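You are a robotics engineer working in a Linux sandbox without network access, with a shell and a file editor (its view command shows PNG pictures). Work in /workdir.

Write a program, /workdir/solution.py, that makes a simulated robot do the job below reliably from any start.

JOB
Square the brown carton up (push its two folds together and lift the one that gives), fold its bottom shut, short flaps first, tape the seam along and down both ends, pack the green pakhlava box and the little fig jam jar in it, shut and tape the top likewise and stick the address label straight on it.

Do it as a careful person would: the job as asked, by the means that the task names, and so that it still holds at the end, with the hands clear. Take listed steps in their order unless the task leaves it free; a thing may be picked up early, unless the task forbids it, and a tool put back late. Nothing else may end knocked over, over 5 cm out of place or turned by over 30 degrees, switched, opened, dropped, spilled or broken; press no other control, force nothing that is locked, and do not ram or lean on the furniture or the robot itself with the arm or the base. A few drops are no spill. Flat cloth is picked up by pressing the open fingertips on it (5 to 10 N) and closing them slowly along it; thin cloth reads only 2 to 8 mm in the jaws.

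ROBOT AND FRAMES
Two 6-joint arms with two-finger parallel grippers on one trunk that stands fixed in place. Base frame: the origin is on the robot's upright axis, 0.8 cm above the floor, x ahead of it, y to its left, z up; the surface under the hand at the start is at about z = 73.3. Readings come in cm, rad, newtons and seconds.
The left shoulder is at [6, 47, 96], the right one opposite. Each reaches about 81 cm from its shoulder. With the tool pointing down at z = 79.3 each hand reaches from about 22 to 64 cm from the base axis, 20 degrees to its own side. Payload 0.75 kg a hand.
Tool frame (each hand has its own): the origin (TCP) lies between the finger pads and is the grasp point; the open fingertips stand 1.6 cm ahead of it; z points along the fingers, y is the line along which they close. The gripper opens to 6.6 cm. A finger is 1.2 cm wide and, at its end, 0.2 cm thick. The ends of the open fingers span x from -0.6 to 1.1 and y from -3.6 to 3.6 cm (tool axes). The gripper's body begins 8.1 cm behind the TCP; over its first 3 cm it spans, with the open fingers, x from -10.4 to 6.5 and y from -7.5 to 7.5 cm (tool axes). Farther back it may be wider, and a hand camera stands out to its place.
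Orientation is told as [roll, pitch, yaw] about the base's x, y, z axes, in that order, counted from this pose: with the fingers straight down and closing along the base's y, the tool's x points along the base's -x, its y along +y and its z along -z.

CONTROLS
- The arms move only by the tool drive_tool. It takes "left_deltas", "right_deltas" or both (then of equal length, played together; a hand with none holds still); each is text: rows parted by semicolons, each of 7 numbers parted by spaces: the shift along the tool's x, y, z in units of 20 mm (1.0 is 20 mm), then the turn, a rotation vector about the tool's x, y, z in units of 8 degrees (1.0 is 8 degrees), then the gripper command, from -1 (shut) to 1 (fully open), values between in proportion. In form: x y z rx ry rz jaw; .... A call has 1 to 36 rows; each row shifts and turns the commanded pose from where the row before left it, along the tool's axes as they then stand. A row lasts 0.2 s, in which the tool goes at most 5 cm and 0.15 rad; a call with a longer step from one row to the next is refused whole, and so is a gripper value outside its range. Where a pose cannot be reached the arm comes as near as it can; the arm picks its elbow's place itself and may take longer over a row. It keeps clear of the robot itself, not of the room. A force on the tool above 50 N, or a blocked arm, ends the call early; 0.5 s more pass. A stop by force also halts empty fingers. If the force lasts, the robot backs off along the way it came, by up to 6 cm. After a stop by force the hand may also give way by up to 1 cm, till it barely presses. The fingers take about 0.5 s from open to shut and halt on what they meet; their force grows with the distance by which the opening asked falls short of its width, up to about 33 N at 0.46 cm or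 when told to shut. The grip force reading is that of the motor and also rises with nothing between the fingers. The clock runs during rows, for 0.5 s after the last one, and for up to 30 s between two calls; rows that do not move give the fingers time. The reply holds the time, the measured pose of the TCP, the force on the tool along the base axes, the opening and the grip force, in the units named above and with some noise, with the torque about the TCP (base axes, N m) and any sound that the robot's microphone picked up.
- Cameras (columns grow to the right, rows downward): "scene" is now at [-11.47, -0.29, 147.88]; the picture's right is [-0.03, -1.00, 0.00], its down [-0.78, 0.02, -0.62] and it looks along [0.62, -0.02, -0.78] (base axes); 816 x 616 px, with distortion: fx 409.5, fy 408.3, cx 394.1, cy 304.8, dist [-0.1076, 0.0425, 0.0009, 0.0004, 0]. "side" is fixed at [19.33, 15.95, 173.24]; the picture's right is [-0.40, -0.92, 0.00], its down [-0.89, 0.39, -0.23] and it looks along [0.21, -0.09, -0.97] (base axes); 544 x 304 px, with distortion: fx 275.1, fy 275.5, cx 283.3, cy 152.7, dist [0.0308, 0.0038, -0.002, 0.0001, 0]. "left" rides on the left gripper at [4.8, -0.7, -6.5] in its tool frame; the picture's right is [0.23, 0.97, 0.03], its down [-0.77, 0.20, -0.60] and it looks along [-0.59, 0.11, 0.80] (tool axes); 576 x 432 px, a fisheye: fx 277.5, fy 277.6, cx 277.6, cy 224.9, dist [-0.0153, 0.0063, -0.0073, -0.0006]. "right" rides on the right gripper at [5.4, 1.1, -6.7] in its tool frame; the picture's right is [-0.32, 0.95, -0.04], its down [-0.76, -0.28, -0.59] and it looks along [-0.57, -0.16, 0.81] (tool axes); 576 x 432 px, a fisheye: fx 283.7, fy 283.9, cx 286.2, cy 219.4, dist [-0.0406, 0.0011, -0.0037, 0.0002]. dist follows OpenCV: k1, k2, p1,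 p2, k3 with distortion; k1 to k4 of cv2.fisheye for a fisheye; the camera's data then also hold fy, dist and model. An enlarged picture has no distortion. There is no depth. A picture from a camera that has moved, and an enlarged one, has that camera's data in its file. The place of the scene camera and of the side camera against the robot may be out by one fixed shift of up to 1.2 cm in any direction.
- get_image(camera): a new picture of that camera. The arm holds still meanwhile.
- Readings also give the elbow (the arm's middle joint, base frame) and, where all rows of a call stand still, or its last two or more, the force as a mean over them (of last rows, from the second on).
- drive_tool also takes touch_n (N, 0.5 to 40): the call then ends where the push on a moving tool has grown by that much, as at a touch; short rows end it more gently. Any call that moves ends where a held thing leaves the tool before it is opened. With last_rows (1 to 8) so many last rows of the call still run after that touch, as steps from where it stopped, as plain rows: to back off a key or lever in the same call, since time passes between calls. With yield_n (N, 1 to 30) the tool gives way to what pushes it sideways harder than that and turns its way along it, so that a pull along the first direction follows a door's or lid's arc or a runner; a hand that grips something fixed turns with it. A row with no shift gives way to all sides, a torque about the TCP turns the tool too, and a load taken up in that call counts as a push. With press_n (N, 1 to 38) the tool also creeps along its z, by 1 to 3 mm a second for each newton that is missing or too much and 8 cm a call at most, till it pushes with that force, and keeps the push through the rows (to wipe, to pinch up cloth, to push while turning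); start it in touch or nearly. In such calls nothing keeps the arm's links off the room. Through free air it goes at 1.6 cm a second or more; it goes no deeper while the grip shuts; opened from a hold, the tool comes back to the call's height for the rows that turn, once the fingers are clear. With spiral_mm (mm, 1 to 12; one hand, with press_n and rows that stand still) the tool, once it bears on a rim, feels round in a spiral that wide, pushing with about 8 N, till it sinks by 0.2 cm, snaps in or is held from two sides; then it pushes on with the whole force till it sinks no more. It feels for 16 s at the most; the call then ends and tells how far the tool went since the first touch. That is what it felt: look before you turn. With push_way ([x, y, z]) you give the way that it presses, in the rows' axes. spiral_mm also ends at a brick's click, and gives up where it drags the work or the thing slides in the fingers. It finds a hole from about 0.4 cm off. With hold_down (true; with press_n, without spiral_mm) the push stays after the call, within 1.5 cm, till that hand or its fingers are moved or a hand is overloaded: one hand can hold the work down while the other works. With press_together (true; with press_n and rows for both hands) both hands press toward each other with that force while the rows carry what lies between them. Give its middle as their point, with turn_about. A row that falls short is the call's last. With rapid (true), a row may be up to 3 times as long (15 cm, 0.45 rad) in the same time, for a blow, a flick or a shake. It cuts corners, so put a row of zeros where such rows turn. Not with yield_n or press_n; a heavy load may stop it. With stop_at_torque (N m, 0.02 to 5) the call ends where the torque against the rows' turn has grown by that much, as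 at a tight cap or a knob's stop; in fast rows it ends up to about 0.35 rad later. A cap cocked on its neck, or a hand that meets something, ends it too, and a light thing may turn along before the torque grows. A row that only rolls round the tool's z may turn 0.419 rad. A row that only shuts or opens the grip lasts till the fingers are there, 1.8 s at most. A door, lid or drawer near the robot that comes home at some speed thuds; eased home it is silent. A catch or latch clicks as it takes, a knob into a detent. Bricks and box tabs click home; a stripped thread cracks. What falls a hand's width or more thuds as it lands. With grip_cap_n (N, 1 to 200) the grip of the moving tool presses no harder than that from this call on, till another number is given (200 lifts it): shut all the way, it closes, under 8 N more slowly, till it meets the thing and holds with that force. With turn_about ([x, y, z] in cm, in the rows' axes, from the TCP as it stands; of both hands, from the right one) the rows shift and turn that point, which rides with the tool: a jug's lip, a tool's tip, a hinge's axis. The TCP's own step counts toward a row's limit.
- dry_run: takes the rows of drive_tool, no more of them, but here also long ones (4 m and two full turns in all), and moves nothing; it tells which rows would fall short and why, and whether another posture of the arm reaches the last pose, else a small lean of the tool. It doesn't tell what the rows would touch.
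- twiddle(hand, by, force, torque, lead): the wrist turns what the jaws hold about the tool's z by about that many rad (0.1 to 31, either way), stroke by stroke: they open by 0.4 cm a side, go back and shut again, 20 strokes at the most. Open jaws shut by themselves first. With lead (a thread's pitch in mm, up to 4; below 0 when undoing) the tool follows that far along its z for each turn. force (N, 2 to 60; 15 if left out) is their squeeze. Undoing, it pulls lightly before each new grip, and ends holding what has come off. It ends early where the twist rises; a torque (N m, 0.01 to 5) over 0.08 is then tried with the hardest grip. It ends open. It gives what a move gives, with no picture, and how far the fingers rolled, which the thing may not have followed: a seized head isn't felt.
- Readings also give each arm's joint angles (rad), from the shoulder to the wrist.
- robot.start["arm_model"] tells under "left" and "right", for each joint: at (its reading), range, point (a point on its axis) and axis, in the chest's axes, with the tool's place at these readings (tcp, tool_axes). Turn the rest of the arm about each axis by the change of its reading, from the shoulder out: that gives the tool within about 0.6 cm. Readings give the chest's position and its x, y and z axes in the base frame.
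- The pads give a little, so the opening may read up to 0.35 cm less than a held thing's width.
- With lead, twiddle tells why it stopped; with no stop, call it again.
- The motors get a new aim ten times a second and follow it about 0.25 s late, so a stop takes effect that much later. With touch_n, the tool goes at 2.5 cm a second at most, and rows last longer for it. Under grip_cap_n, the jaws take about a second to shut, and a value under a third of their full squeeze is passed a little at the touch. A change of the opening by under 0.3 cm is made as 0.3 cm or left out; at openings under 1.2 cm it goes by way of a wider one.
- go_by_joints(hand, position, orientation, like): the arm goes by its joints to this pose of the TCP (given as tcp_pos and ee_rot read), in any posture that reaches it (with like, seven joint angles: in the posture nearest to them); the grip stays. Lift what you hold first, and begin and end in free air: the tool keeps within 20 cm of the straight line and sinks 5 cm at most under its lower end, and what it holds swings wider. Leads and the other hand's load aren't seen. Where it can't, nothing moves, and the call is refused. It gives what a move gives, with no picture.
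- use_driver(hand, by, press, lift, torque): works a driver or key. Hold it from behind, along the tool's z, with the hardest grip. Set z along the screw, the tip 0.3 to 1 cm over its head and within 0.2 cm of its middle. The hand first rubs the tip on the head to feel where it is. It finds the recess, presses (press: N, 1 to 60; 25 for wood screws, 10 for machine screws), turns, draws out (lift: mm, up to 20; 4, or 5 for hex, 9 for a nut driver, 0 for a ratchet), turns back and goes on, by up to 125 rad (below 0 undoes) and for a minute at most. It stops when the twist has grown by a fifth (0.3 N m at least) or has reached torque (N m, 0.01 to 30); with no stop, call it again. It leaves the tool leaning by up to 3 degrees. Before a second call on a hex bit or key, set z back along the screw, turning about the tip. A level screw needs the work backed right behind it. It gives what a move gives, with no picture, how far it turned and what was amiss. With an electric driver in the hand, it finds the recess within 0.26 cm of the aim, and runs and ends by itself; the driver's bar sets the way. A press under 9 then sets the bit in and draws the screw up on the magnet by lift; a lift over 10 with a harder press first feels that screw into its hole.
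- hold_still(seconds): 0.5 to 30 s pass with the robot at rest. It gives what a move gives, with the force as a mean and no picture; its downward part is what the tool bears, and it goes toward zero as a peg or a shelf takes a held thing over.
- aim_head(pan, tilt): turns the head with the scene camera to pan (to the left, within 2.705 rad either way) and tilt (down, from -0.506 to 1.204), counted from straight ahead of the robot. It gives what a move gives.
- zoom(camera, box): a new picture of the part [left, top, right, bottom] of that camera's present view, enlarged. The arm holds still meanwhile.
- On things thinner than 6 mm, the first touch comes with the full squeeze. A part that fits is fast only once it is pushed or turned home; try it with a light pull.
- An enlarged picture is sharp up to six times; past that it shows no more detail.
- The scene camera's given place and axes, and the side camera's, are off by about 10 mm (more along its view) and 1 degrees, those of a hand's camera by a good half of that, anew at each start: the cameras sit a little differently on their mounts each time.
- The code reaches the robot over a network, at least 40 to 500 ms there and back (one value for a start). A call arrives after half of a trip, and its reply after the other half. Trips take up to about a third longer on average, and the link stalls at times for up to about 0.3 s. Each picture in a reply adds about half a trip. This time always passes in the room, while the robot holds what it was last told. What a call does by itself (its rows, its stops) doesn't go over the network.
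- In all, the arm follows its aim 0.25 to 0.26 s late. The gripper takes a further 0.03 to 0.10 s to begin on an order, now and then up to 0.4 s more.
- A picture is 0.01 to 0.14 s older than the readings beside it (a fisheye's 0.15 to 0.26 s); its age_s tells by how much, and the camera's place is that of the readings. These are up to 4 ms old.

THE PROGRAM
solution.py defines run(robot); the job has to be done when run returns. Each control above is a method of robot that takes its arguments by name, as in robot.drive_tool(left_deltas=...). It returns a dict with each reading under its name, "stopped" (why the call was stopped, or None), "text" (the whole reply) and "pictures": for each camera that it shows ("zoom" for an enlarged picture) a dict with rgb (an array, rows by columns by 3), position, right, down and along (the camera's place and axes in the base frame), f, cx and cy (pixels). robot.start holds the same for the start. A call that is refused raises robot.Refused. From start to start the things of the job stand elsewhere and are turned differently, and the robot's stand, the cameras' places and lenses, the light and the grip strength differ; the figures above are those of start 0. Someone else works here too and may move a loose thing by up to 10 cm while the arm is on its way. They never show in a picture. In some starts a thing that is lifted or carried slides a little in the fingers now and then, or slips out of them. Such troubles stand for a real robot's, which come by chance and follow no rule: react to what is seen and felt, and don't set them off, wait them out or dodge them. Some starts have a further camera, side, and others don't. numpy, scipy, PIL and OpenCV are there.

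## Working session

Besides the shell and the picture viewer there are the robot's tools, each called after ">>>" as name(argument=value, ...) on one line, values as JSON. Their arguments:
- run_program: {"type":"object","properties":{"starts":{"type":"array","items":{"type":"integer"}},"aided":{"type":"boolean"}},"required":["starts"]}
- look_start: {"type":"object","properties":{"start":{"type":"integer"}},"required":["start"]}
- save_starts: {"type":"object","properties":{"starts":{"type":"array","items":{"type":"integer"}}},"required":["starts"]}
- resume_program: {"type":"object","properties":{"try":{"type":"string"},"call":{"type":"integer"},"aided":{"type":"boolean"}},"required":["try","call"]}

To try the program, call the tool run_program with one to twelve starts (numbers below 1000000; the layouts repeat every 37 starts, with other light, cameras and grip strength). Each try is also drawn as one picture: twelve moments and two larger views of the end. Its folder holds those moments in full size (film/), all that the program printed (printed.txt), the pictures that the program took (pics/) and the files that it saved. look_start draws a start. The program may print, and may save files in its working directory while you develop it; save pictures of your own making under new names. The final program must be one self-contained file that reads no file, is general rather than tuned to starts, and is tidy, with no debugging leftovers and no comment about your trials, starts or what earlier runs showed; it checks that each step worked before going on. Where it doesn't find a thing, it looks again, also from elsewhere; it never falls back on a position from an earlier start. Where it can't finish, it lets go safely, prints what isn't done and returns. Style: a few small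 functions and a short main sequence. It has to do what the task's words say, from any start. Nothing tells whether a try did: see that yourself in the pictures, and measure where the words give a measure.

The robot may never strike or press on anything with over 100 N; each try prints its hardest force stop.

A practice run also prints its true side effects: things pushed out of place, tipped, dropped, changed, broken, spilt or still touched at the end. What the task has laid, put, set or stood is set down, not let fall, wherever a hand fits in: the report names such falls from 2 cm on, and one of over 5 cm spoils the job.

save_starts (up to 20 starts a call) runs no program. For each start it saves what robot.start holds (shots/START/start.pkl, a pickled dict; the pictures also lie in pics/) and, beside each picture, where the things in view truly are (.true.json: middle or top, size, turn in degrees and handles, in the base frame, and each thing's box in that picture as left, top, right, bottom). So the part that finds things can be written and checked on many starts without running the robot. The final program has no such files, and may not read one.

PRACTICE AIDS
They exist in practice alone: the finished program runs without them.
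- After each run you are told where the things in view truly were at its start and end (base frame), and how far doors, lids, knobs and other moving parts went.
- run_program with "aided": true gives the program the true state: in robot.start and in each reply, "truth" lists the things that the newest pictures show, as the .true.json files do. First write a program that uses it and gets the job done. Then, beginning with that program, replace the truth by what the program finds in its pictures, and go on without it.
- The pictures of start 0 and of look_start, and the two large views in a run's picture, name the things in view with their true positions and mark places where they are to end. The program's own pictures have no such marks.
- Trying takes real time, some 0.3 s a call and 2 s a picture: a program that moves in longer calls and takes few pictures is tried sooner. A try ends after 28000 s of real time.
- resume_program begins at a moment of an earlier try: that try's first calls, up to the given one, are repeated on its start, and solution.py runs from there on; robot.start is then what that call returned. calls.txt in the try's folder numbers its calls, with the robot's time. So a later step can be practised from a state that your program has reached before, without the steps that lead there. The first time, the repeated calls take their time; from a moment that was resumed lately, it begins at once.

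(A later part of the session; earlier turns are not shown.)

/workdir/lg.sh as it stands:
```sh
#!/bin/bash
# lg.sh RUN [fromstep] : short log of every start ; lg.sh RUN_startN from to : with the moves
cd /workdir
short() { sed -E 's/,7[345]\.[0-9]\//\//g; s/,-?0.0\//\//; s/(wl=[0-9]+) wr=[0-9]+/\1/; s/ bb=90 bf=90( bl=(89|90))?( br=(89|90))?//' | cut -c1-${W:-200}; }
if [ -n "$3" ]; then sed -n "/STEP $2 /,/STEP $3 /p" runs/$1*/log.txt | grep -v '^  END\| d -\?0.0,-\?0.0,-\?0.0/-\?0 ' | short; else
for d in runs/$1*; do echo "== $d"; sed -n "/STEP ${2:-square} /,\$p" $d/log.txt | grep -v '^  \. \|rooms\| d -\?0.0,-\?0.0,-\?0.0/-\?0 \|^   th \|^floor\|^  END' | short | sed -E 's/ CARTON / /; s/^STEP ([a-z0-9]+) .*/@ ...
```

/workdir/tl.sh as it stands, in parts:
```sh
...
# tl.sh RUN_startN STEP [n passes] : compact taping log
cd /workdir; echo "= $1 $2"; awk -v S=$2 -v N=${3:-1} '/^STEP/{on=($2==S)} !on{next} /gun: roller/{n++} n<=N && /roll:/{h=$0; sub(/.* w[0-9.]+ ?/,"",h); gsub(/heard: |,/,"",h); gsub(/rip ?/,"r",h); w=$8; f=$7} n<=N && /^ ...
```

>>> run_program(starts=[21,58,95,75,127,60], aided=true)

```text
start 21: the program ran to its end; ended at 493 s after 165 calls; force stops 0; side effects: none; picture: runs/112_start21/film.png
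truly, at the start (base frame, cm): brown carton middle [47.4, -15.6, 74.0], turned -106.0 degrees; green pakhlava box middle [37.4, 21.2, 75.6], turned -1.0 degrees; brown carton inside top [43.1, -14.4, 81.7], turned -106.0 degrees; little fig jam jar middle [35.3, 10.2, 76.4], turned -99.0 degrees; address label middle [56.9, 21.5, 81.4], turned -91.0 degrees; brown carton back bottom flap middle [34.7, -27.6, 75.0], turned to 0.0 degrees (shut 90.0, open 0.0); brown carton front bottom flap middle [38.8, -13.1, 74.0], turned to 0.0 degrees (shut 90.0, open 0.0); brown carton left bottom flap middle [40.2, -9.9, 74.7], turned to 0.0 degrees (shut 90.0, open 0.0); brown carton back wall middle [43.3, -30.0, 75.0], turned to 178.0 degrees (shut 90.0, open 0.0); brown carton left wall middle [48.4, -12.2, 74.7], turned to 2.0 degrees (shut 90.0, open 0.0); label feeder middle [59.5, 21.4, 77.6], turned -91.0 degrees; brown carton back top flap middle [51.8, -32.4, 75.0], turned to 0.0 degrees (shut 90.0, open 0.0); brown carton front top flap middle [55.9, -18.0, 74.0], turned to 0.0 degrees (shut 90.0, open 0.0); brown carton left top flap middle [56.5, -14.5, 74.7], turned to 0.0 degrees (shut 90.0, open 0.0)
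truly, at the end (base frame, cm): brown carton middle [39.7, -21.1, 74.0], turned -100.0 degrees; green pakhlava box middle [37.4, 21.2, 75.6], turned -1.0 degrees; brown carton inside top [35.3, -20.3, 81.7], turned -100.0 degrees; little fig jam jar middle [44.8, 33.7, 76.4], turned -69.0 degrees; address label middle [56.9, 21.5, 81.4], turned -91.0 degrees; brown carton back wall middle [37.8, -31.7, 84.9], turned to 135.8 degrees (shut 90.0, open 0.0); brown carton back top flap middle [46.6, -33.2, 84.9], turned to 0.1 degrees (shut 90.0, open 0.0); brown carton back bottom flap middle [29.1, -30.1, 84.9], turned to 0.1 degrees (shut 90.0, open 0.0); brown carton right top flap middle [45.2, -38.8, 79.3], turned to -0.0 degrees (shut 90.0, open 0.0); brown carton right wall middle [36.8, -37.3, 79.3], turned to 44.2 degrees (shut 90.0, open 0.0); brown carton right bottom flap middle [28.5, -35.9, 79.3], turned to -0.0 degrees (shut 90.0, open 0.0); label feeder middle [59.5, 21.4, 77.6], turned -91.0 degrees; brown carton left top flap middle [49.0, -16.9, 79.6], turned to 0.0 degrees (shut 90.0, open 0.0); brown carton left wall middle [40.7, -15.4, 79.6], turned to 44.2 degrees (shut 90.0, open 0.0); brown carton front top flap middle [48.4, -22.6, 74.1], turned to 0.1 degrees (shut 90.0, open 0.0); red tape gun middle [53.8, -55.2, 76.8], turned 1.0 degrees
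truly, parts that move: brown carton back bottom flap turns from 90 (shut) to 0 (open) degrees: 0 at the start, 0 to 0.1 on the way, 0.1 at the end; brown carton front bottom flap turns from 90 (shut) to 0 (open) degrees: 0 at the start, 0 to 0 on the way, 0 at the end; brown carton left bottom flap turns from 90 (shut) to 0 (open) degrees: 0 at the start, 0 to 0 on the way, 0 at the end; brown carton back wall turns from 90 (shut) to 0 (open) degrees: 178 at the start, 83.1 to 178 on the way, 135.8 at the end; brown carton left wall turns from 90 (shut) to 0 (open) degrees: 2 at the start, 2 to 96.9 on the way, 44.2 at the end; brown carton back top flap turns from 90 (shut) to 0 (open) degrees: 0 at the start, 0 to 0.1 on the way, 0.1 at the end; brown carton front top flap turns from 90 (shut) to 0 (open) degrees: 0 at the start, 0 to 0.2 on the way, 0.1 at the end; brown carton left top flap turns from 90 (shut) to 0 (open) degrees: 0 at the start, 0 to 0 on the way, 0 at the end

start 58: the program ran to its end; ended at 1017 s after 390 calls; force stops 0; side effects: none; picture: runs/112_start58/film.png
truly, at the start (base frame, cm): green pakhlava box middle [37.4, 21.2, 75.6], turned -1.0 degrees; brown carton inside top [43.1, -14.4, 81.7], turned -106.0 degrees; little fig jam jar middle [35.3, 10.2, 76.4], turned -99.0 degrees; address label middle [56.9, 21.5, 81.4], turned -91.0 degrees; brown carton front bottom flap middle [38.8, -13.1, 74.0], turned to 0.0 degrees (shut 90.0, open 0.0); brown carton left bottom flap middle [40.2, -9.9, 74.7], turned to 0.0 degrees (shut 90.0, open 0.0); brown carton left wall middle [48.4, -12.2, 74.7], turned to 2.0 degrees (shut 90.0, open 0.0); brown carton back bottom flap middle [34.7, -27.5, 75.0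], turned to 0.0 degrees (shut 90.0, open 0.0); brown carton back wall middle [43.3, -30.0, 75.0], turned to 178.0 degrees (shut 90.0, open 0.0); brown carton right bottom flap middle [34.1, -31.0, 74.3], turned to -0.0 degrees (shut 90.0, open 0.0); brown carton left top flap middle [56.5, -14.5, 74.7], turned to 0.0 degrees (shut 90.0, open 0.0); brown carton front top flap middle [55.9, -18.0, 74.0], turned to 0.0 degrees (shut 90.0, open 0.0); brown carton back top flap middle [51.8, -32.4, 75.0], turned to 0.0 degrees (shut 90.0, open 0.0); label feeder middle [59.5, 21.5, 77.6], turned -91.0 degrees
truly, at the end (base frame, cm): brown carton middle [50.0, -9.9, 79.1], turned -56.0 degrees; green pakhlava box middle [42.1, -11.2, 76.3], turned -56.0 degrees; brown carton inside top [43.7, -14.1, 74.7], turned -56.0 degrees; little fig jam jar middle [48.0, -20.1, 77.2], turned -117.0 degrees; address label middle [46.7, -13.1, 84.4], turned -145.0 degrees; brown carton right top flap middle [47.7, -20.3, 83.8], turned to 90.0 degrees (shut 90.0, open 0.0); brown carton back top flap middle [40.4, -16.3, 84.2], turned to 90.3 degrees (shut 90.0, open 0.0); brown carton right wall middle [49.9, -23.5, 79.1], turned to 89.9 degrees (shut 90.0, open 0.0); brown carton back wall middle [37.3, -18.4, 79.1], turned to 90.1 degrees (shut 90.0, open 0.0); brown carton front top flap middle [46.9, -12.0, 84.2], turned to 90.3 degrees (shut 90.0, open 0.0); label feeder middle [59.5, 21.5, 77.6], turned -91.0 degrees; red tape gun middle [54.6, -54.8, 76.8], turned 1.0 degrees; brown carton left top flap middle [39.6, -8.0, 83.8], turned to 90.0 degrees (shut 90.0, open 0.0); brown carton back bottom flap middle [40.4, -16.3, 74.0], turned to 90.0 degrees (shut 90.0, open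 0.0); brown carton front bottom flap middle [46.9, -12.0, 74.0], turned to 90.0 degrees (shut 90.0, open 0.0); brown carton left wall middle [37.4, -4.9, 79.1], turned to 89.9 degrees (shut 90.0, open 0.0)
truly, parts that move: brown carton front bottom flap turns from 90 (shut) to 0 (open) degrees: 0 at the start, -3.2 to 90.3 on the way, 90 at the end; brown carton left bottom flap turns from 90 (shut) to 0 (open) degrees: 0 at the start, 0 to 112.7 on the way, 89.7 at the end; brown carton left wall turns from 90 (shut) to 0 (open) degrees: 2 at the start, 2 to 135 on the way, 89.9 at the end; brown carton back bottom flap turns from 90 (shut) to 0 (open) degrees: 0 at the start, -3.1 to 90.3 on the way, 90 at the end; brown carton back wall turns from 90 (shut) to 0 (open) degrees: 178 at the start, 45 to 178 on the way, 90.1 at the end; brown carton right bottom flap turns from 90 (shut) to 0 (open) degrees: -0 at the start, -0 to 110.3 on the way, 89.7 at the end; brown carton left top flap turns from 90 (shut) to 0 (open) degrees: 0 at the start, 0 to 114 on the way, 90 at the end; brown carton front top flap turns from 90 (shut) to 0 (open) degrees: 0 at the start, -37.6 to 90.3 on the way, 90.3 at the end

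start 95: the program ran to its end; ended at 585 s after 176 calls; force stops 0; side effects: none; picture: runs/112_start95/film.png
truly, at the start (base frame, cm): green pakhlava box middle [37.4, 21.2, 75.6], turned -1.0 degrees; brown carton inside top [43.1, -14.4, 81.7], turned -106.0 degrees; little fig jam jar middle [35.3, 10.2, 76.4], turned -99.0 degrees; address label middle [56.9, 21.5, 81.4], turned -91.0 degrees; brown carton left bottom flap middle [40.2, -9.9, 74.7], turned to 0.0 degrees (shut 90.0, open 0.0); brown carton front bottom flap middle [38.8, -13.1, 74.0], turned to 0.0 degrees (shut 90.0, open 0.0); brown carton back bottom flap middle [34.7, -27.6, 75.0], turned to 0.0 degrees (shut 90.0, open 0.0); brown carton left wall middle [48.4, -12.2, 74.7], turned to 2.0 degrees (shut 90.0, open 0.0); label feeder middle [59.5, 21.4, 77.6], turned -91.0 degrees; brown carton back wall middle [43.3, -30.0, 75.0], turned to 178.0 degrees (shut 90.0, open 0.0); brown carton left top flap middle [56.5, -14.5, 74.7], turned to 0.0 degrees (shut 90.0, open 0.0); brown carton front top flap middle [55.9, -18.0, 74.0], turned to 0.0 degrees (shut 90.0, open 0.0); brown carton back top flap middle [51.8, -32.4, 75.0], turned to 0.0 degrees (shut 90.0, open 0.0)
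truly, at the end (base frame, cm): brown carton middle [39.9, -24.5, 74.0], turned -103.0 degrees; green pakhlava box middle [37.4, 21.2, 75.6], turned -1.0 degrees; brown carton inside top [35.6, -23.6, 81.7], turned -103.0 degrees; little fig jam jar middle [44.7, 34.0, 76.4], turned -71.0 degrees; address label middle [56.9, 21.5, 81.4], turned -91.0 degrees; brown carton back wall middle [37.7, -34.8, 85.1], turned to 134.8 degrees (shut 90.0, open 0.0); brown carton back top flap middle [46.3, -36.8, 85.1], turned to 0.1 degrees (shut 90.0, open 0.0); brown carton back bottom flap middle [29.0, -32.9, 85.1], turned to 0.2 degrees (shut 90.0, open 0.0); brown carton right wall middle [36.4, -40.6, 79.4], turned to 45.2 degrees (shut 90.0, open 0.0); brown carton right top flap middle [44.7, -42.4, 79.4], turned to -0.0 degrees (shut 90.0, open 0.0); brown carton right bottom flap middle [28.1, -38.7, 79.4], turned to -0.0 degrees (shut 90.0, open 0.0); brown carton left wall middle [41.2, -18.8, 79.7], turned to 45.2 degrees (shut 90.0, open 0.0); brown carton left top flap middle [49.5, -20.7, 79.7], turned to 0.0 degrees (shut 90.0, open 0.0); brown carton left bottom flap middle [32.9, -17.0, 79.7], turned to 0.0 degrees (shut 90.0, open 0.0); label feeder middle [59.5, 21.4, 77.6], turned -91.0 degrees; brown carton front top flap middle [48.6, -26.5, 74.1], turned to 0.1 degrees (shut 90.0, open 0.0)
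truly, parts that move: brown carton left bottom flap turns from 90 (shut) to 0 (open) degrees: 0 at the start, 0 to 0 on the way, 0 at the end; brown carton front bottom flap turns from 90 (shut) to 0 (open) degrees: 0 at the start, 0 to 0.1 on the way, 0 at the end; brown carton back bottom flap turns from 90 (shut) to 0 (open) degrees: 0 at the start, 0 to 0.2 on the way, 0.2 at the end; brown carton left wall turns from 90 (shut) to 0 (open) degrees: 2 at the start, 2 to 97.2 on the way, 45.2 at the end; brown carton back wall turns from 90 (shut) to 0 (open) degrees: 178 at the start, 82.8 to 178 on the way, 134.8 at the end; brown carton left top flap turns from 90 (shut) to 0 (open) degrees: 0 at the start, 0 to 0 on the way, 0 at the end; brown carton front top flap turns from 90 (shut) to 0 (open) degrees: 0 at the start, 0 to 0.1 on the way, 0.1 at the end; brown carton back top flap turns from 90 (shut) to 0 (open) degrees: 0 at the start, 0 to 0.1 on the way, 0.1 at the end

start 75: the program ran to its end; ended at 574 s after 200 calls; force stops 0; side effects: none; picture: runs/112_start75/film.png
truly, at the start (base frame, cm): brown carton middle [42.8, -10.7, 73.9], turned -57.0 degrees; green pakhlava box middle [35.9, 30.3, 75.5], turned 13.0 degrees; brown carton inside top [39.1, -13.1, 81.6], turned -57.0 degrees; little fig jam jar middle [33.2, 11.1, 76.3], turned -67.0 degrees; address label middle [51.0, 21.1, 81.3], turned -85.0 degrees; brown carton left bottom flap middle [33.8, -12.4, 74.6], turned to 0.0 degrees (shut 90.0, open 0.0); brown carton front bottom flap middle [35.4, -15.6, 73.9], turned to 0.0 degrees (shut 90.0, open 0.0); brown carton left wall middle [40.9, -7.7, 74.6], turned to 2.0 degrees (shut 90.0, open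 0.0); brown carton back bottom flap middle [43.6, -28.1, 74.8], turned to 0.0 degrees (shut 90.0, open 0.0); brown carton back wall middle [51.1, -23.2, 74.8], turned to 178.0 degrees (shut 90.0, open 0.0); brown carton left top flap middle [48.0, -3.1, 74.6], turned to 0.0 degrees (shut 90.0, open 0.0); brown carton front top flap middle [50.2, -5.8, 73.9], turned to 0.0 degrees (shut 90.0, open 0.0); brown carton back top flap middle [58.5, -18.3, 74.8], turned to 0.0 degrees (shut 90.0, open 0.0); label feeder middle [53.6, 21.4, 77.5], turned -85.0 degrees; carton leaflet middle [77.5, -9.5, 87.0], turned -88.0 degrees; red tape gun middle [55.4, -45.6, 76.6], turned -25.0 degrees
truly, at the end (base frame, cm): brown carton middle [36.5, -18.3, 86.4], turned -56.0 degrees; green pakhlava box middle [35.9, 30.3, 75.5], turned 13.0 degrees; brown carton inside top [42.9, -14.1, 90.8], turned -56.0 degrees; little fig jam jar middle [38.0, 17.9, 76.3], turned -53.0 degrees; address label middle [51.0, 21.1, 81.3], turned -85.0 degrees; brown carton right bottom flap middle [47.0, -20.2, 91.3], turned to 87.0 degrees (shut 90.0, open 0.0); brown carton front bottom flap middle [38.9, -16.7, 93.9], turned to 50.0 degrees (shut 90.0, open 0.0); brown carton right wall middle [49.1, -23.4, 86.4], turned to 89.9 degrees (shut 90.0, open 0.0); brown carton back bottom flap middle [46.9, -11.4, 93.9], turned to 50.2 degrees (shut 90.0, open 0.0); label feeder middle [53.6, 21.4, 77.5], turned -85.0 degrees; brown carton right top flap middle [49.1, -23.4, 77.9], turned to 0.0 degrees (shut 90.0, open 0.0); brown carton left bottom flap middle [38.8, -7.9, 91.3], turned to 86.9 degrees (shut 90.0, open 0.0); brown carton front top flap middle [36.6, -18.3, 77.5], turned to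 1.3 degrees (shut 90.0, open 0.0); brown carton back wall middle [49.3, -9.8, 86.4], turned to 90.1 degrees (shut 90.0, open 0.0); brown carton left wall middle [36.7, -4.7, 86.4], turned to 89.9 degrees (shut 90.0, open 0.0); brown carton back top flap middle [49.3, -9.8, 77.5], turned to -0.2 degrees (shut 90.0, open 0.0)
truly, parts that move: brown carton left bottom flap turns from 90 (shut) to 0 (open) degrees: 0 at the start, 0 to 112.3 on the way, 86.9 at the end; brown carton front bottom flap turns from 90 (shut) to 0 (open) degrees: 0 at the start, 0 to 85.9 on the way, 50 at the end; brown carton left wall turns from 90 (shut) to 0 (open) degrees: 2 at the start, 2 to 135 on the way, 89.9 at the end; brown carton back bottom flap turns from 90 (shut) to 0 (open) degrees: 0 at the start, -1 to 88.6 on the way, 50.2 at the end; brown carton back wall turns from 90 (shut) to 0 (open) degrees: 178 at the start, 45 to 178 on the way, 90.1 at the end; brown carton left top flap turns from 90 (shut) to 0 (open) degrees: 0 at the start, 0 to 0 on the way, -0 at the end; brown carton front top flap turns from 90 (shut) to 0 (open) degrees: 0 at the start, -0.3 to 1.5 on the way, 1.3 at the end; brown carton back top flap turns from 90 (shut) to 0 (open) degrees: 0 at the start, -0.5 to 0.6 on the way, -0.2 at the end

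start 127: the program ran to its end; ended at 1072 s after 393 calls; force stops 0; side effects: none; picture: runs/112_start127/film.png
truly, at the start (base frame, cm): brown carton middle [36.6, -17.8, 75.1], turned -86.0 degrees; green pakhlava box middle [38.4, 21.7, 76.7], turned -22.0 degrees; brown carton inside top [32.1, -18.2, 82.8], turned -86.0 degrees; little fig jam jar middle [36.1, 7.7, 77.5], turned -101.0 degrees; address label middle [52.0, 14.7, 82.5], turned -96.0 degrees; brown carton left wall middle [36.3, -14.3, 75.8], turned to 2.0 degrees (shut 90.0, open 0.0); brown carton left bottom flap middle [27.9, -15.0, 75.8], turned to 0.0 degrees (shut 90.0, open 0.0); brown carton front bottom flap middle [27.7, -18.5, 75.1], turned to 0.0 degrees (shut 90.0, open 0.0); brown carton left top flap middle [44.8, -13.7, 75.8], turned to 0.0 degrees (shut 90.0, open 0.0); brown carton front top flap middle [45.4, -17.2, 75.1], turned to 0.0 degrees (shut 90.0, open 0.0); label feeder middle [54.6, 14.4, 78.7], turned -96.0 degrees; brown carton back wall middle [37.7, -32.8, 76.1], turned to 178.0 degrees (shut 90.0, open 0.0); brown carton back bottom flap middle [28.9, -33.5, 76.1], turned to 0.0 degrees (shut 90.0, open 0.0); brown carton back top flap middle [46.6, -32.1, 76.1], turned to 0.0 degrees (shut 90.0, open 0.0); carton leaflet middle [72.2, -20.8, 88.2], turned -96.0 degrees; red tape gun middle [39.6, -53.8, 77.9], turned 61.0 degrees
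truly, at the end (base frame, cm): brown carton middle [46.4, -5.5, 80.2], turned -52.0 degrees; green pakhlava box middle [38.2, -7.7, 77.4], turned -51.0 degrees; brown carton inside top [40.4, -10.2, 75.8], turned -52.0 degrees; little fig jam jar middle [44.6, -16.0, 78.2], turned -128.0 degrees; address label middle [42.6, -9.0, 85.5], turned -142.0 degrees; brown carton right top flap middle [44.9, -16.0, 84.9], turned to 90.0 degrees (shut 90.0, open 0.0); red tape gun middle [39.2, -53.5, 77.9], turned 62.0 degrees; brown carton right wall middle [47.3, -19.0, 80.2], turned to 89.8 degrees (shut 90.0, open 0.0); brown carton back top flap middle [37.3, -12.7, 85.3], turned to 90.2 degrees (shut 90.0, open 0.0); label feeder middle [54.6, 14.4, 78.7], turned -96.0 degrees; brown carton back wall middle [34.4, -15.1, 80.2], turned to 90.2 degrees (shut 90.0, open 0.0); brown carton front top flap middle [43.4, -7.8, 85.3], turned to 90.3 degrees (shut 90.0, open 0.0); brown carton left top flap middle [35.8, -4.5, 84.9], turned to 90.0 degrees (shut 90.0, open 0.0); brown carton back bottom flap middle [37.3, -12.7, 75.1], turned to 90.0 degrees (shut 90.0, open 0.0); carton leaflet middle [72.2, -20.8, 88.2], turned -96.0 degrees; brown carton left wall middle [33.4, -1.5, 80.2], turned to 89.8 degrees (shut 90.0, open 0.0)
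truly, parts that move: brown carton left wall turns from 90 (shut) to 0 (open) degrees: 2 at the start, 2 to 135 on the way, 89.8 at the end; brown carton left bottom flap turns from 90 (shut) to 0 (open) degrees: 0 at the start, 0 to 116.1 on the way, 89.7 at the end; brown carton front bottom flap turns from 90 (shut) to 0 (open) degrees: 0 at the start, -1 to 90.3 on the way, 90 at the end; brown carton left top flap turns from 90 (shut) to 0 (open) degrees: 0 at the start, 0 to 114.3 on the way, 90 at the end; brown carton front top flap turns from 90 (shut) to 0 (open) degrees: 0 at the start, -36 to 90.3 on the way, 90.3 at the end; brown carton back wall turns from 90 (shut) to 0 (open) degrees: 178 at the start, 45 to 178 on the way, 90.2 at the end; brown carton back bottom flap turns from 90 (shut) to 0 (open) degrees: 0 at the start, 0 to 90.3 on the way, 90 at the end; brown carton back top flap turns from 90 (shut) to 0 (open) degrees: 0 at the start, -33.7 to 90.3 on the way, 90.2 at the end

start 60: the program ran to its end; ended at 335 s after 133 calls; force stops 0; side effects: none; picture: runs/112_start60/film.png
truly, at the start (base frame, cm): brown carton middle [38.2, -12.2, 74.4], turned -86.0 degrees; green pakhlava box middle [39.5, 27.7, 76.0], turned 5.0 degrees; brown carton inside top [33.8, -12.5, 82.1], turned -86.0 degrees; little fig jam jar middle [42.4, 11.6, 76.7], turned -65.0 degrees; address label middle [59.6, 16.9, 81.8], turned -68.0 degrees; brown carton left bottom flap middle [29.5, -9.3, 75.1], turned to 0.0 degrees (shut 90.0, open 0.0); brown carton left wall middle [38.0, -8.7, 75.1], turned to 2.0 degrees (shut 90.0, open 0.0); brown carton front bottom flap middle [29.4, -12.8, 74.4], turned to 0.0 degrees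 (shut 90.0, open 0.0); brown carton left top flap middle [46.4, -8.0, 75.1], turned to 0.0 degrees (shut 90.0, open 0.0); brown carton front top flap middle [47.1, -11.5, 74.4], turned to 0.0 degrees (shut 90.0, open 0.0); brown carton back wall middle [39.3, -27.1, 75.4], turned to 178.0 degrees (shut 90.0, open 0.0); brown carton back bottom flap middle [30.5, -27.8, 75.4], turned to 0.0 degrees (shut 90.0, open 0.0); brown carton back top flap middle [48.2, -26.4, 75.4], turned to 0.0 degrees (shut 90.0, open 0.0); label feeder middle [62.0, 17.8, 78.0], turned -68.0 degrees
truly, at the end (base frame, cm): brown carton middle [37.7, -13.5, 74.4], turned -81.0 degrees; green pakhlava box middle [39.5, 27.7, 76.0], turned 5.0 degrees; brown carton inside top [33.3, -14.2, 82.1], turned -81.0 degrees; little fig jam jar middle [42.4, 11.6, 76.7], turned -65.0 degrees; address label middle [59.6, 16.9, 81.8], turned -68.0 degrees; brown carton back wall middle [40.1, -28.4, 75.4], turned to 178.0 degrees (shut 90.0, open 0.0); brown carton back bottom flap middle [31.3, -29.7, 75.4], turned to 0.0 degrees (shut 90.0, open 0.0); brown carton back top flap middle [48.8, -27.0, 75.4], turned to 0.0 degrees (shut 90.0, open 0.0); red tape gun middle [43.6, -57.7, 77.2], turned 21.0 degrees; label feeder middle [62.0, 17.8, 78.0], turned -68.0 degrees; brown carton front bottom flap middle [29.0, -14.9, 74.4], turned to 0.0 degrees (shut 90.0, open 0.0); brown carton front top flap middle [46.5, -12.2, 74.4], turned to 0.0 degrees (shut 90.0, open 0.0); brown carton left wall middle [37.2, -10.1, 75.1], turned to 2.0 degrees (shut 90.0, open 0.0); brown carton left bottom flap middle [28.8, -11.4, 75.1], turned to 0.0 degrees (shut 90.0, open 0.0); brown carton left top flap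 middle [45.6, -8.8, 75.1], turned to 0.0 degrees (shut 90.0, open 0.0)
truly, parts that move: brown carton left bottom flap turns from 90 (shut) to 0 (open) degrees: 0 at the start, 0 to 0 on the way, 0 at the end; brown carton left wall turns from 90 (shut) to 0 (open) degrees: 2 at the start, 2 to 2 on the way, 2 at the end; brown carton front bottom flap turns from 90 (shut) to 0 (open) degrees: 0 at the start, 0 to 0 on the way, 0 at the end; brown carton left top flap turns from 90 (shut) to 0 (open) degrees: 0 at the start, 0 to 0 on the way, 0 at the end; brown carton front top flap turns from 90 (shut) to 0 (open) degrees: 0 at the start, 0 to 0 on the way, 0 at the end; brown carton back wall turns from 90 (shut) to 0 (open) degrees: 178 at the start, 178 to 178 on the way, 178 at the end; brown carton back bottom flap turns from 90 (shut) to 0 (open) degrees: 0 at the start, 0 to 0 on the way, 0 at the end; brown carton back top flap turns from 90 (shut) to 0 (open) degrees: 0 at the start, 0 to 0 on the way, 0 at the end
```

```bash
cd /workdir; for s in 21 95 75 60 58 127; do echo "== $s"; grep -h 'RETRY\|FAILED\|DONE' runs/112_start$s/log.txt | cut -c1-170; done; W=170 ./lg.sh 112_start21 square t1 | grep -v 'settle\|chord' | head -48
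```

```text
== 21
RETRY the carton did not stay square
RETRY the carton did not stay square
RETRY the carton did not stay square
RETRY the carton did not stay square
RETRY the work is out of the left hand's reach
FAILED square Trouble(Trouble('the carton did not stay square')) [('attempt', 1552)]
== 95
RETRY the carton did not stay square
RETRY the carton did not stay square
RETRY the carton did not stay square
RETRY the carton did not stay square
RETRY the carton did not stay square
FAILED square Trouble(Trouble('the carton did not stay square')) [('attempt', 1552)]
== 75
RETRY stopped in row 21 (right hand): the held thing left the tool; the commanded pose is now the measured one
RETRY the work is out of the right hand's reach
RETRY the work is out of the right hand's reach
RETRY the work is out of the right hand's reach
RETRY the work is out of the right hand's reach
FAILED btape Trouble(Trouble('stopped in row 21 (right hand): the held thing left the tool; the commanded pose is now the measured one')) [('attempt', 1552)]
== 60
RETRY the carton did not open
RETRY the carton did not open
RETRY the carton did not open
RETRY the carton did not open
RETRY the carton did not open
FAILED square Trouble(Trouble('the carton did not open')) [('attempt', 1552)]
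== 58
DONE 389 t=1014
== 127
DONE 392 t=1068
STEP square 65 t=116
  rooms draw_nearer 457 2.9,8.6,6.0,1.8,4.2,10.3,10.7,1.1,1.5
  . 68 travel:395 r e=0.1,0.1,0.2 r0 F=-8,-5,-0 w3.5
  . 70 draw_nearer:1100 r e=-0.0,0.0,-0.1 r0 F=1,1,-5 w3.5
  71 SEE carton s q1.09 42.3,-18.9/-110 d 3.2,4.2/-3 v -0 err -0.1,0.1/-0.7 
  . 72 travel:395 l e=-0.3,-0.4,0.3 r0 F=-10,9,1 w0.0 r e=-0.0,-0.0,0.1 r0 F=6,-0,-4 w3.5
  73 SEE carton s q1.20 42.2,-18.9/-110 d -0.0,-0.1/-0 v 1 err -0.2,0.1/-1.1 
  rooms open_carton 6 -0.8,4.6,5.5,-8.8
  . 74 open_carton:1129 l e=-0.1,0.1,-0.2 r1 F=4,-3,14 w0.0 r e=-0.1,-0.2,-0.1 r0 F=-2,-0,10 w3.5
  . 75 open_carton:1131 r e=-0.0,-0.2,-0.0 r0 F=-5,-2,3 w3.5
  . 76 open_to:1119 l e=-0.1,-0.2,0.1 r0 F=2,6,11 w0.0 r e=-0.2,0.2,-0.1 r1 F=-4,-6,-5 w3.6
  . 77 open_to:1119 l e=-0.1,-0.2,-0.0 r0 F=1,16,10 w0.0 r e=-0.2,0.3,-0.0 r1 F=-4,-15,-8 w3.7
  . 78 open_to:1119 l e=-0.1,-0.2,-0.1 r0 F=5,13,11 w0.0 r e=-0.3,0.3,0.1 r2 F=-6,-14,-6 w3.7
  . 79 open_to:1119 l e=-0.1,-0.2,-0.0 r0 F=6,12,10 w0.0 r e=-0.2,0.3,0.1 r1 F=-5,-11,-2 w3.6
  . 80 open_to:1119 l e=-0.1,-0.2,0.1 r0 F=-1,5,6 w0.0 r e=-0.1,0.0,-0.1 r0 F=-0,-3,-4 w3.5
  . 81 open_to:1119 l e=0.2,0.0,-0.1 r0 F=3,0,2 w3.0 r e=-0.1,-0.0,-0.2 r0 F=-6,-3,18 w3.4
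  . 82 open_to:1119 l e=0.2,0.1,-0.2 r0 F=4,-1,1 w3.0 r e=-0.1,0.0,-0.1 r0 F=-4,-2,18 w3.3
  . 83 bend_past_square:1156 l e=-0.5,-0.2,-0.0 r1 F=6,-6,17 w3.0
  . 84 bend_past_square:1158 r e=-0.2,-0.2,-0.4 r1 F=1,1,3 w5.0
  . 85 bend_past_square:1159 l e=0.0,-0.1,-0.1 r1 F=13,-11,0 w3.0 r e=-0.7,-0.5,-1.6 r2 F=-0,0,3 w5.0
  . 86 bend_past_square:1160 r e=-0.4,-0.3,-0.8 r1 F=-5,-4,3 w5.0
  . 87 bend_past_square:1161
  . 88 bend_past_square:1162 r e=0.0,-0.1,-0.0 r0 F=8,3,-4 w5.0
  . 89 rise:1008 r e=-0.0,-0.1,-0.1 r1 F=1,1,-5 w5.0
  90 SEE carton s q0.96 41.0,-22.4/-110 d 5.6,0.0/0 v 44 err -0.1,0.2/-0.8 wl=42
RETRY the carton did not stay square
  . 91 rise:1008 l e=-0.1,-0.2,-0.1 r0 F=1,-1,-4 w3.0
  . 92 rise:1008 r e=0.0,0.1,-0.0 r0 F=1,1,-4 w5.0
  93 SEE carton s q0.97 40.9,-22.4/-110 d -0.0,-0.1/-0 v 43 err -0.2,0.3/-1.2 wl=42
  94 SEE carton s q1.04 41.3,-22.3/-109 d -0.2,0.3/1 v 40 err 0.2,0.3/0.0 wl=42
  . 95 travel:395 l e=-0.3,-0.3,0.2 r0 F=-8,9,1 w0.0 r e=0.0,0.0,0.1 r0 F=1,-0,3 w3.6
  96 SEE carton s q0.98 40.9,-22.4/-110 d 0.2,-0.3/-1 v 43 err -0.2,0.2/-1.3 wl=42
  rooms open_carton 0 -0.8,4.8,7.0,-8.8
  . 97 open_carton:1140 l e=-0.2,0.0,-0.1 r1 F=3,-2,15 w0.0
  . 98 travel:395 r e=0.0,-0.1,-0.0 r0 F=-6,-1,-1 w3.6
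  . 99 open_carton:1144 r e=0.0,-0.3,-0.0 r0 F=-7,-4,1 w3.6
  . 100 open_to:1119 l e=-0.6,-0.5,-0.2 r1 F=4,-3,2 w0.0 r e=-0.0,0.1,-0.0 r1 F=-0,-1,-4 w3.6
  . 101 open_to:1119 l e=-0.5,-0.4,-0.2 r1 F=4,-4,0 w3.0 r e=-0.3,0.0,-0.5 r1 F=-4,-2,15 w3.5
  . 102 open_to:1119 l e=-0.5,-0.4,-0.2 r0 F=-3,4,1 w3.0 r e=-0.3,-0.1,-0.5 r1 F=6,2,14 w3.5
  . 103 bend_past_square:1156 l e=-0.4,-0.3,0.1 r1 F=-4,4,17 w3.0
  . 104 bend_past_square:1158 r e=-0.2,-0.2,-0.5 r1 F=1,-0,3 w5.0
  . 105 bend_past_square:1159 l e=0.1,-0.1,-0.2 r0 F=12,-12,-1 w3.0 r e=-0.7,-0.4,-1.6 r2 F=1,0,2 w5.0
  . 106 bend_past_square:1160 r e=-0.3,-0.3,-0.9 r1 F=-6,-4,3 w5.0
  . 107 bend_past_square:1161
  . 108 bend_past_square:1162 r e=-0.1,0.0,-0.2 r1 F=6,3,-3 w5.0
  . 109 rise:1008 r e=-0.1,-0.1,-0.4 r1 F=1,1,-5 w5.0
  110 SEE carton s q0.95 40.9,-22.5/-110 d 5.5,0.0/1 v 45 err 0.0,0.2/-0.5 wl=43
RETRY the carton did not stay square
```

```bash
cd /workdir && grep -h 'CAL\|^  work' runs/112_start60/log.txt; W=170 ./lg.sh 112_start60 square t1 | grep -v 'settle\|rise\|travel\|rooms' | sed -E 's/ w[0-9.]+//g' | tr '\n' ' ' | sed -E 's/ +\. /\n/g; s/ +/ /g'
```

```text
CAL cam -0.53,1.45,2.54,-0.81,-0.21,-0.86 -1.37,0.01,-0.22,2.46,0.99,3.40 0.94,0.15,0.05,-2.64,1.16,-0.29
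  work 40.0,-14.0,74.7/-56 pack 33.3,-4.1,74.7/-56 edge 25.9,-5.0,74.0/-4 table 74.69 11.2,5.1,3.3 4.3,4.3,5.0
  work 40.0,-14.0,74.7/-56 pack 33.3,-4.1,74.7/-56 edge 25.9,-5.0,74.0/-4 table 74.69 11.2,5.1,3.3 4.3,4.3,5.0
STEP square 65 t=144
70 open_carton:1129 l e=-0.3,0.1,0.0 r1 F=-1,2,12 r e=-0.2,-0.0,-0.3 r0 F=1,-1,4
71 open_carton:1131 r e=-0.1,-0.2,0.1 r0 F=7,-1,-4
72 open_to:1119 l e=-0.8,-0.7,0.0 r1 F=-2,1,0 r e=-0.7,1.2,0.3 r2 F=7,0,-6 chord 35.15
73 open_to:1119 l e=-1.6,-1.9,0.4 r3 F=-2,4,-1 r e=-1.5,2.6,0.5 r4 F=-4,-1,4 chord 32.55
74 open_to:1119 l e=-1.6,-2.2,0.5 r3 F=1,-1,-2 r e=-1.7,2.8,0.3 r5 F=4,0,-6 chord 31.84
75 open_to:1119 l e=-1.6,-2.2,0.5 r3 F=2,-1,-0 r e=-1.5,2.7,0.2 r4 F=0,0,-6 chord 31.16
76 open_to:1119 l e=-1.2,-1.4,0.2 r2 F=3,-4,0 r e=-0.9,1.6,0.5 r3 F=-3,0,4 chord 33.96 RETRY the carton did not open 79 SEE carton s q1.41 37.7,-20.1/-84 d 0.4,0.1/1 v 1 err -1.2,-0.1/0.7
83 open_carton:1129 l e=-0.3,0.3,-0.1 r1 F=-2,4,15 r e=-0.3,-0.1,-0.2 r1 F=-1,-0,4
84 open_carton:1131 r e=-0.1,-0.0,0.1 r0 F=6,0,-5
85 open_to:1119 l e=-0.8,-0.7,0.1 r1 F=-1,1,0 r e=-0.7,1.4,0.2 r2 F=6,0,-6 chord 34.88
86 open_to:1119 l e=-1.7,-2.0,0.3 r3 F=1,-1,-3 r e=-1.5,2.9,0.5 r4 F=0,-1,1 chord 32.09
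87 open_to:1119 l e=-1.6,-2.1,0.4 r3 F=2,-3,-2 r e=-1.9,2.9,0.3 r5 F=3,1,-6 chord 31.93
88 open_to:1119 l e=-1.6,-2.1,0.4 r3 F=2,-3,-2 r e=-1.6,2.7,0.2 r4 F=1,-0,-6 chord 31.37
89 open_to:1119 l e=-1.0,-1.2,0.2 r2 F=4,-7,-2 r e=-0.8,1.4,0.3 r2 F=-1,-1,3 chord 34.34 RETRY the carton did not open 92 SEE carton s q1.42 37.8,-20.7/-84 d 0.6,0.1/1 v 0 err -1.1,-0.1/0.4
96 open_carton:1129 l e=-0.4,0.2,-0.0 r1 F=1,0,13 r e=-0.1,-0.2,-0.0 r1 F=-1,-1,4
97 open_carton:1131 r e=-0.1,-0.1,0.2 r0 F=6,-0,-5
98 open_to:1119 l e=-0.8,-0.6,0.2 r1 F=-2,2,1 r e=-0.8,1.4,0.4 r2 F=4,-0,-5 chord 34.96
99 open_to:1119 l e=-1.6,-2.1,0.6 r3 F=-2,3,-1 r e=-1.6,3.0,0.5 r4 F=-0,0,2 chord 31.88
100 open_to:1119 l e=-1.6,-2.1,0.6 r3 F=-2,3,-1 r e=-1.9,3.0,0.4 r5 F=5,1,-5 chord 31.75
101 open_to:1119 l e=-1.6,-2.1,0.7 r3 F=0,2,-2 r e=-1.8,2.9,0.2 r5 F=1,1,-6 chord 31.05
102 open_to:1119 l e=-1.0,-1.5,0.5 r2 F=3,-4,-2 r e=-1.2,1.6,0.3 r3 F=-6,-0,3 chord 33.94 RETRY the carton did not open 105 SEE carton s q1.41 37.8,-20.8/-83 d 0.1,-0.0/1 v 1 err -1.1,-0.1/0.4
109 open_carton:1129 l e=-0.4,0.2,-0.0 r1 F=-2,4,18 r e=-0.3,-0.2,-0.2 r1 F=-1,-0,3
110 open_carton:1131 r e=-0.0,-0.1,0.2 r0 F=7,-0,-5
111 open_to:1119 l e=-0.8,-0.8,0.2 r1 F=3,-5,-1 r e=-0.8,1.5,0.3 r2 F=7,-0,-5 chord 34.77
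112 open_to:1119 l e=-1.6,-1.8,0.3 r3 F=-1,1,-4 r e=-1.6,3.0,0.4 r5 F=-0,-0,1 chord 32.17
113 open_to:1119 l e=-1.6,-1.8,0.3 r3 F=1,1,-4 r e=-1.7,3.1,0.3 r5 F=6,0,-6 chord 32.03
114 open_to:1119 l e=-1.6,-1.8,0.3 r3 F=-1,1,-3 r e=-1.7,2.9,0.2 r5 F=0,-0,-6 chord 31.50
115 open_to:1119 l e=-1.0,-1.1,0.3 r2 F=3,-4,-3 r e=-1.1,1.7,0.2 r3 F=-2,-1,3 chord 34.19 RETRY the carton did not open 118 SEE carton s q1.42 37.8,-21.0/-82 d 0.2,-0.0/0 v 2 err -1.2,-0.1/-0.1 121 SEE carton s q1.34 37.7,-20.9/-82 d -0.0,-0.1/0 v 1 err -1.2,-0.1/0.1
122 open_carton:1129 l e=-0.2,0.2,0.0 r1 F=-1,2,12 r e=-0.4,-0.1,-0.2 r0 F=-1,0,2
123 open_carton:1131 r e=-0.2,-0.1,0.2 r0 F=7,-1,-5
124 open_to:1119 l e=-0.6,-0.8,0.2 r1 F=4,-6,-3 r e=-1.0,1.5,0.2 r2 F=2,-0,-5 chord 34.72
125 open_to:1119 l e=-1.3,-1.9,0.4 r3 F=-1,0,-5 r e=-1.6,2.9,0.6 r4 F=0,-1,3 chord 32.13
126 open_to:1119 l e=-1.3,-1.9,0.4 r3 F=-1,0,-4 r e=-1.8,3.0,0.4 r5 F=7,1,-7 chord 31.94
127 open_to:1119 l e=-1.3,-1.9,0.4 r3 F=5,-7,-6 r e=-1.8,2.8,0.2 r4 F=0,0,-5 chord 31.30
128 open_to:1119 l e=-1.0,-1.2,0.2 r2 F=4,-8,-5 r e=-1.2,1.8,0.4 r3 F=-3,1,4 chord 34.01 RETRY the carton did not open FAILED square Trouble(Trouble('the carton did not open')) [('attempt', 1552)] 
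```

```bash
cd /workdir && W=170 ./lg.sh 112_start75 btape t2 | grep -v 'settle\|rise' | head -24; cat /tmp/syn.txt | wc -l
```

```text
STEP btape 160 t=455
  161 SEE carton s q1.22 43.1,-13.7/-56 d 0.0,-0.1/0 v 90 err 0.2,0.3/-0.3 bb=50 bf=50 bl=86 br=87 wl=89
  . 163 travel:395 r e=-0.0,0.1,0.1 r0 F=9,1,-2 w5.5
  . 165 take_gun:1312 r e=-0.1,0.1,0.2 r0 F=-6,0,3 w5.5
  . 166 grip:424 r e=-0.1,-0.0,0.2 r0 F=-9,0,4 w2.2
  . 167 travel:395 r e=-0.2,-0.0,-0.2 r1 F=9,0,-10 w2.2
  . 169 travel:395 l e=0.0,0.0,0.0 r0 F=2,-4,2 w6.6 r e=0.0,0.0,0.0 r0 F=-0,0,1 w0.0 heard: thud stopped in row 21 (right hand): the held thing left the tool; the command
RETRY stopped in row 21 (right hand): the held thing left the tool; the commanded pose is now the measured one
  173 SEE gun s q0.73 96.5,-50.3/51 d 38.8,13.8/74 v 100,100
  173 SEE gun s q-0.34 95.4,-45.2/128 d 35.8,18.1/152 v 100,100
  174 SEE gun s q0.79 96.5,-50.3/51 d 38.9,13.8/74 v 100,100
  . 175 travel:395 r e=0.4,0.2,1.4 r1 F=-18,6,0 w5.6
  178 SEE gun s q0.69 96.6,-50.2/51 d 0.1,-0.0/-0 v 100,100 err 0.7,7.4/1.9 
RETRY the work is out of the right hand's reach
  182 SEE gun s q0.72 105.3,-41.6/63 d 12.2,-1.3/12 v 100,100 err 9.4,16.0/13.8 
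  . 183 travel:395 r e=0.2,0.1,0.4 r0 F=-8,1,2 w6.6
RETRY the work is out of the right hand's reach
  187 SEE gun s q0.70 96.6,-50.3/51 d -12.1,-3.1,-3.7/-7 v 100,100 err 0.7,7.3/2.0 
  187 SEE gun s q0.73 105.2,-41.6/63 d -0.5,-4.4,-0.1/-7 v 100,100 err 9.3,16.0/14.5 
  . 188 travel:395 r e=0.3,-0.0,0.6 r1 F=0,-1,2 w6.6
RETRY the work is out of the right hand's reach
  192 SEE gun s q0.70 96.6,-50.2/51 d -11.9,-3.1,-3.8/-7 v 100,100 err 0.7,7.4/2.2 
  192 SEE gun s q0.72 105.4,-41.7/62 d -0.5,-4.4,0.2/-7 v 100,100 err 9.5,15.9/13.0 
  . 193 travel:395 r e=0.3,0.0,0.5 r1 F=-3,1,2 w6.6
60
```

```bash
cd /workdir; for d in runs/1{05,08,10,12}_start* runs/092_start*; do echo -n "$(basename $d) "; grep -h '^  work' $d/log.txt | head -1 | sed -E 's/.*table ([0-9.]+).*/\1/' | tr '\n' ' '; grep -h 'open_carton:' $d/log.txt | head -1 | sed -E 's/.* l e=[^,]+,[^,]+,([^ ]+) r[0-9]+ F=[^,]+,[^,]+,([^ ]+) .* r e=[^,]+,[^,]+,([^ ]+) r[0-9]+ F=[^,]+,[^,]+,([^ ]+) .*/L \1 \2 R \3 \4/' | tr '\n' ' '; grep -c 'did not open' $d/log.txt; done | paste - - 
```

```text
105_start38 73.77 L -0.0 12 R 0.1 13 0	105_start40 74.26 L 0.0 16 R -0.0 13 0
105_start42 74.48 L 0.0 15 R -0.2 10 0	105_start44 73.21 L 0.1 17 R -0.1 12 0
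105_start45 74.93 L -0.0 13 R -0.0 11 0	105_start49 74.53 L -0.0 13 R 0.1 17 0
108_start74 73.20 L 0.0 14 R 0.1 23 0	108_start80 73.11 L -0.1 12 R 0.2 16 0
108_start83 73.34 L 0.1 17 R -0.0 20 0	108_start84 74.80 L -0.0 17 R -0.2 9 0
108_start85 73.09 L 0.1 12 R 0.0 17 0	108_start88 74.89 L 0.0 14 R 0.2 18 0
108_start90 74.81 L 0.0 17 R -0.0 13 0	108_start92 73.66 L 0.1 14 R 0.3 25 0
110_start21 74.13 L -0.3 15 R -0.2 3 0	110_start23 74.38 L 0.1 12 R -0.2 8 0
112_start127 75.01 L 0.0 13 R -0.2 11 0	112_start21 73.98 L -0.2 14 R -0.1 10 0
112_start58 73.97 L -0.0 14 R -0.1 14 0	112_start60 74.69 L 0.0 12 R -0.3 4 6
112_start75 73.77 L 0.1 14 R 0.1 14 0	112_start95 73.94 L -0.1 13 R -0.1 16 0
092_start38 73.73 L 0.0 15 R 0.2 14 0	092_start39 74.75 L -0.0 19 R -0.0 17 1
092_start41 73.37 L 0.1 15 R 0.0 9 0	092_start44 73.34 L -0.0 14 R -0.1 10 0
092_start47 74.78 L -0.0 16 R -0.2 8 0	092_start50 74.99 L 0.1 13 R -0.1 9 0
```

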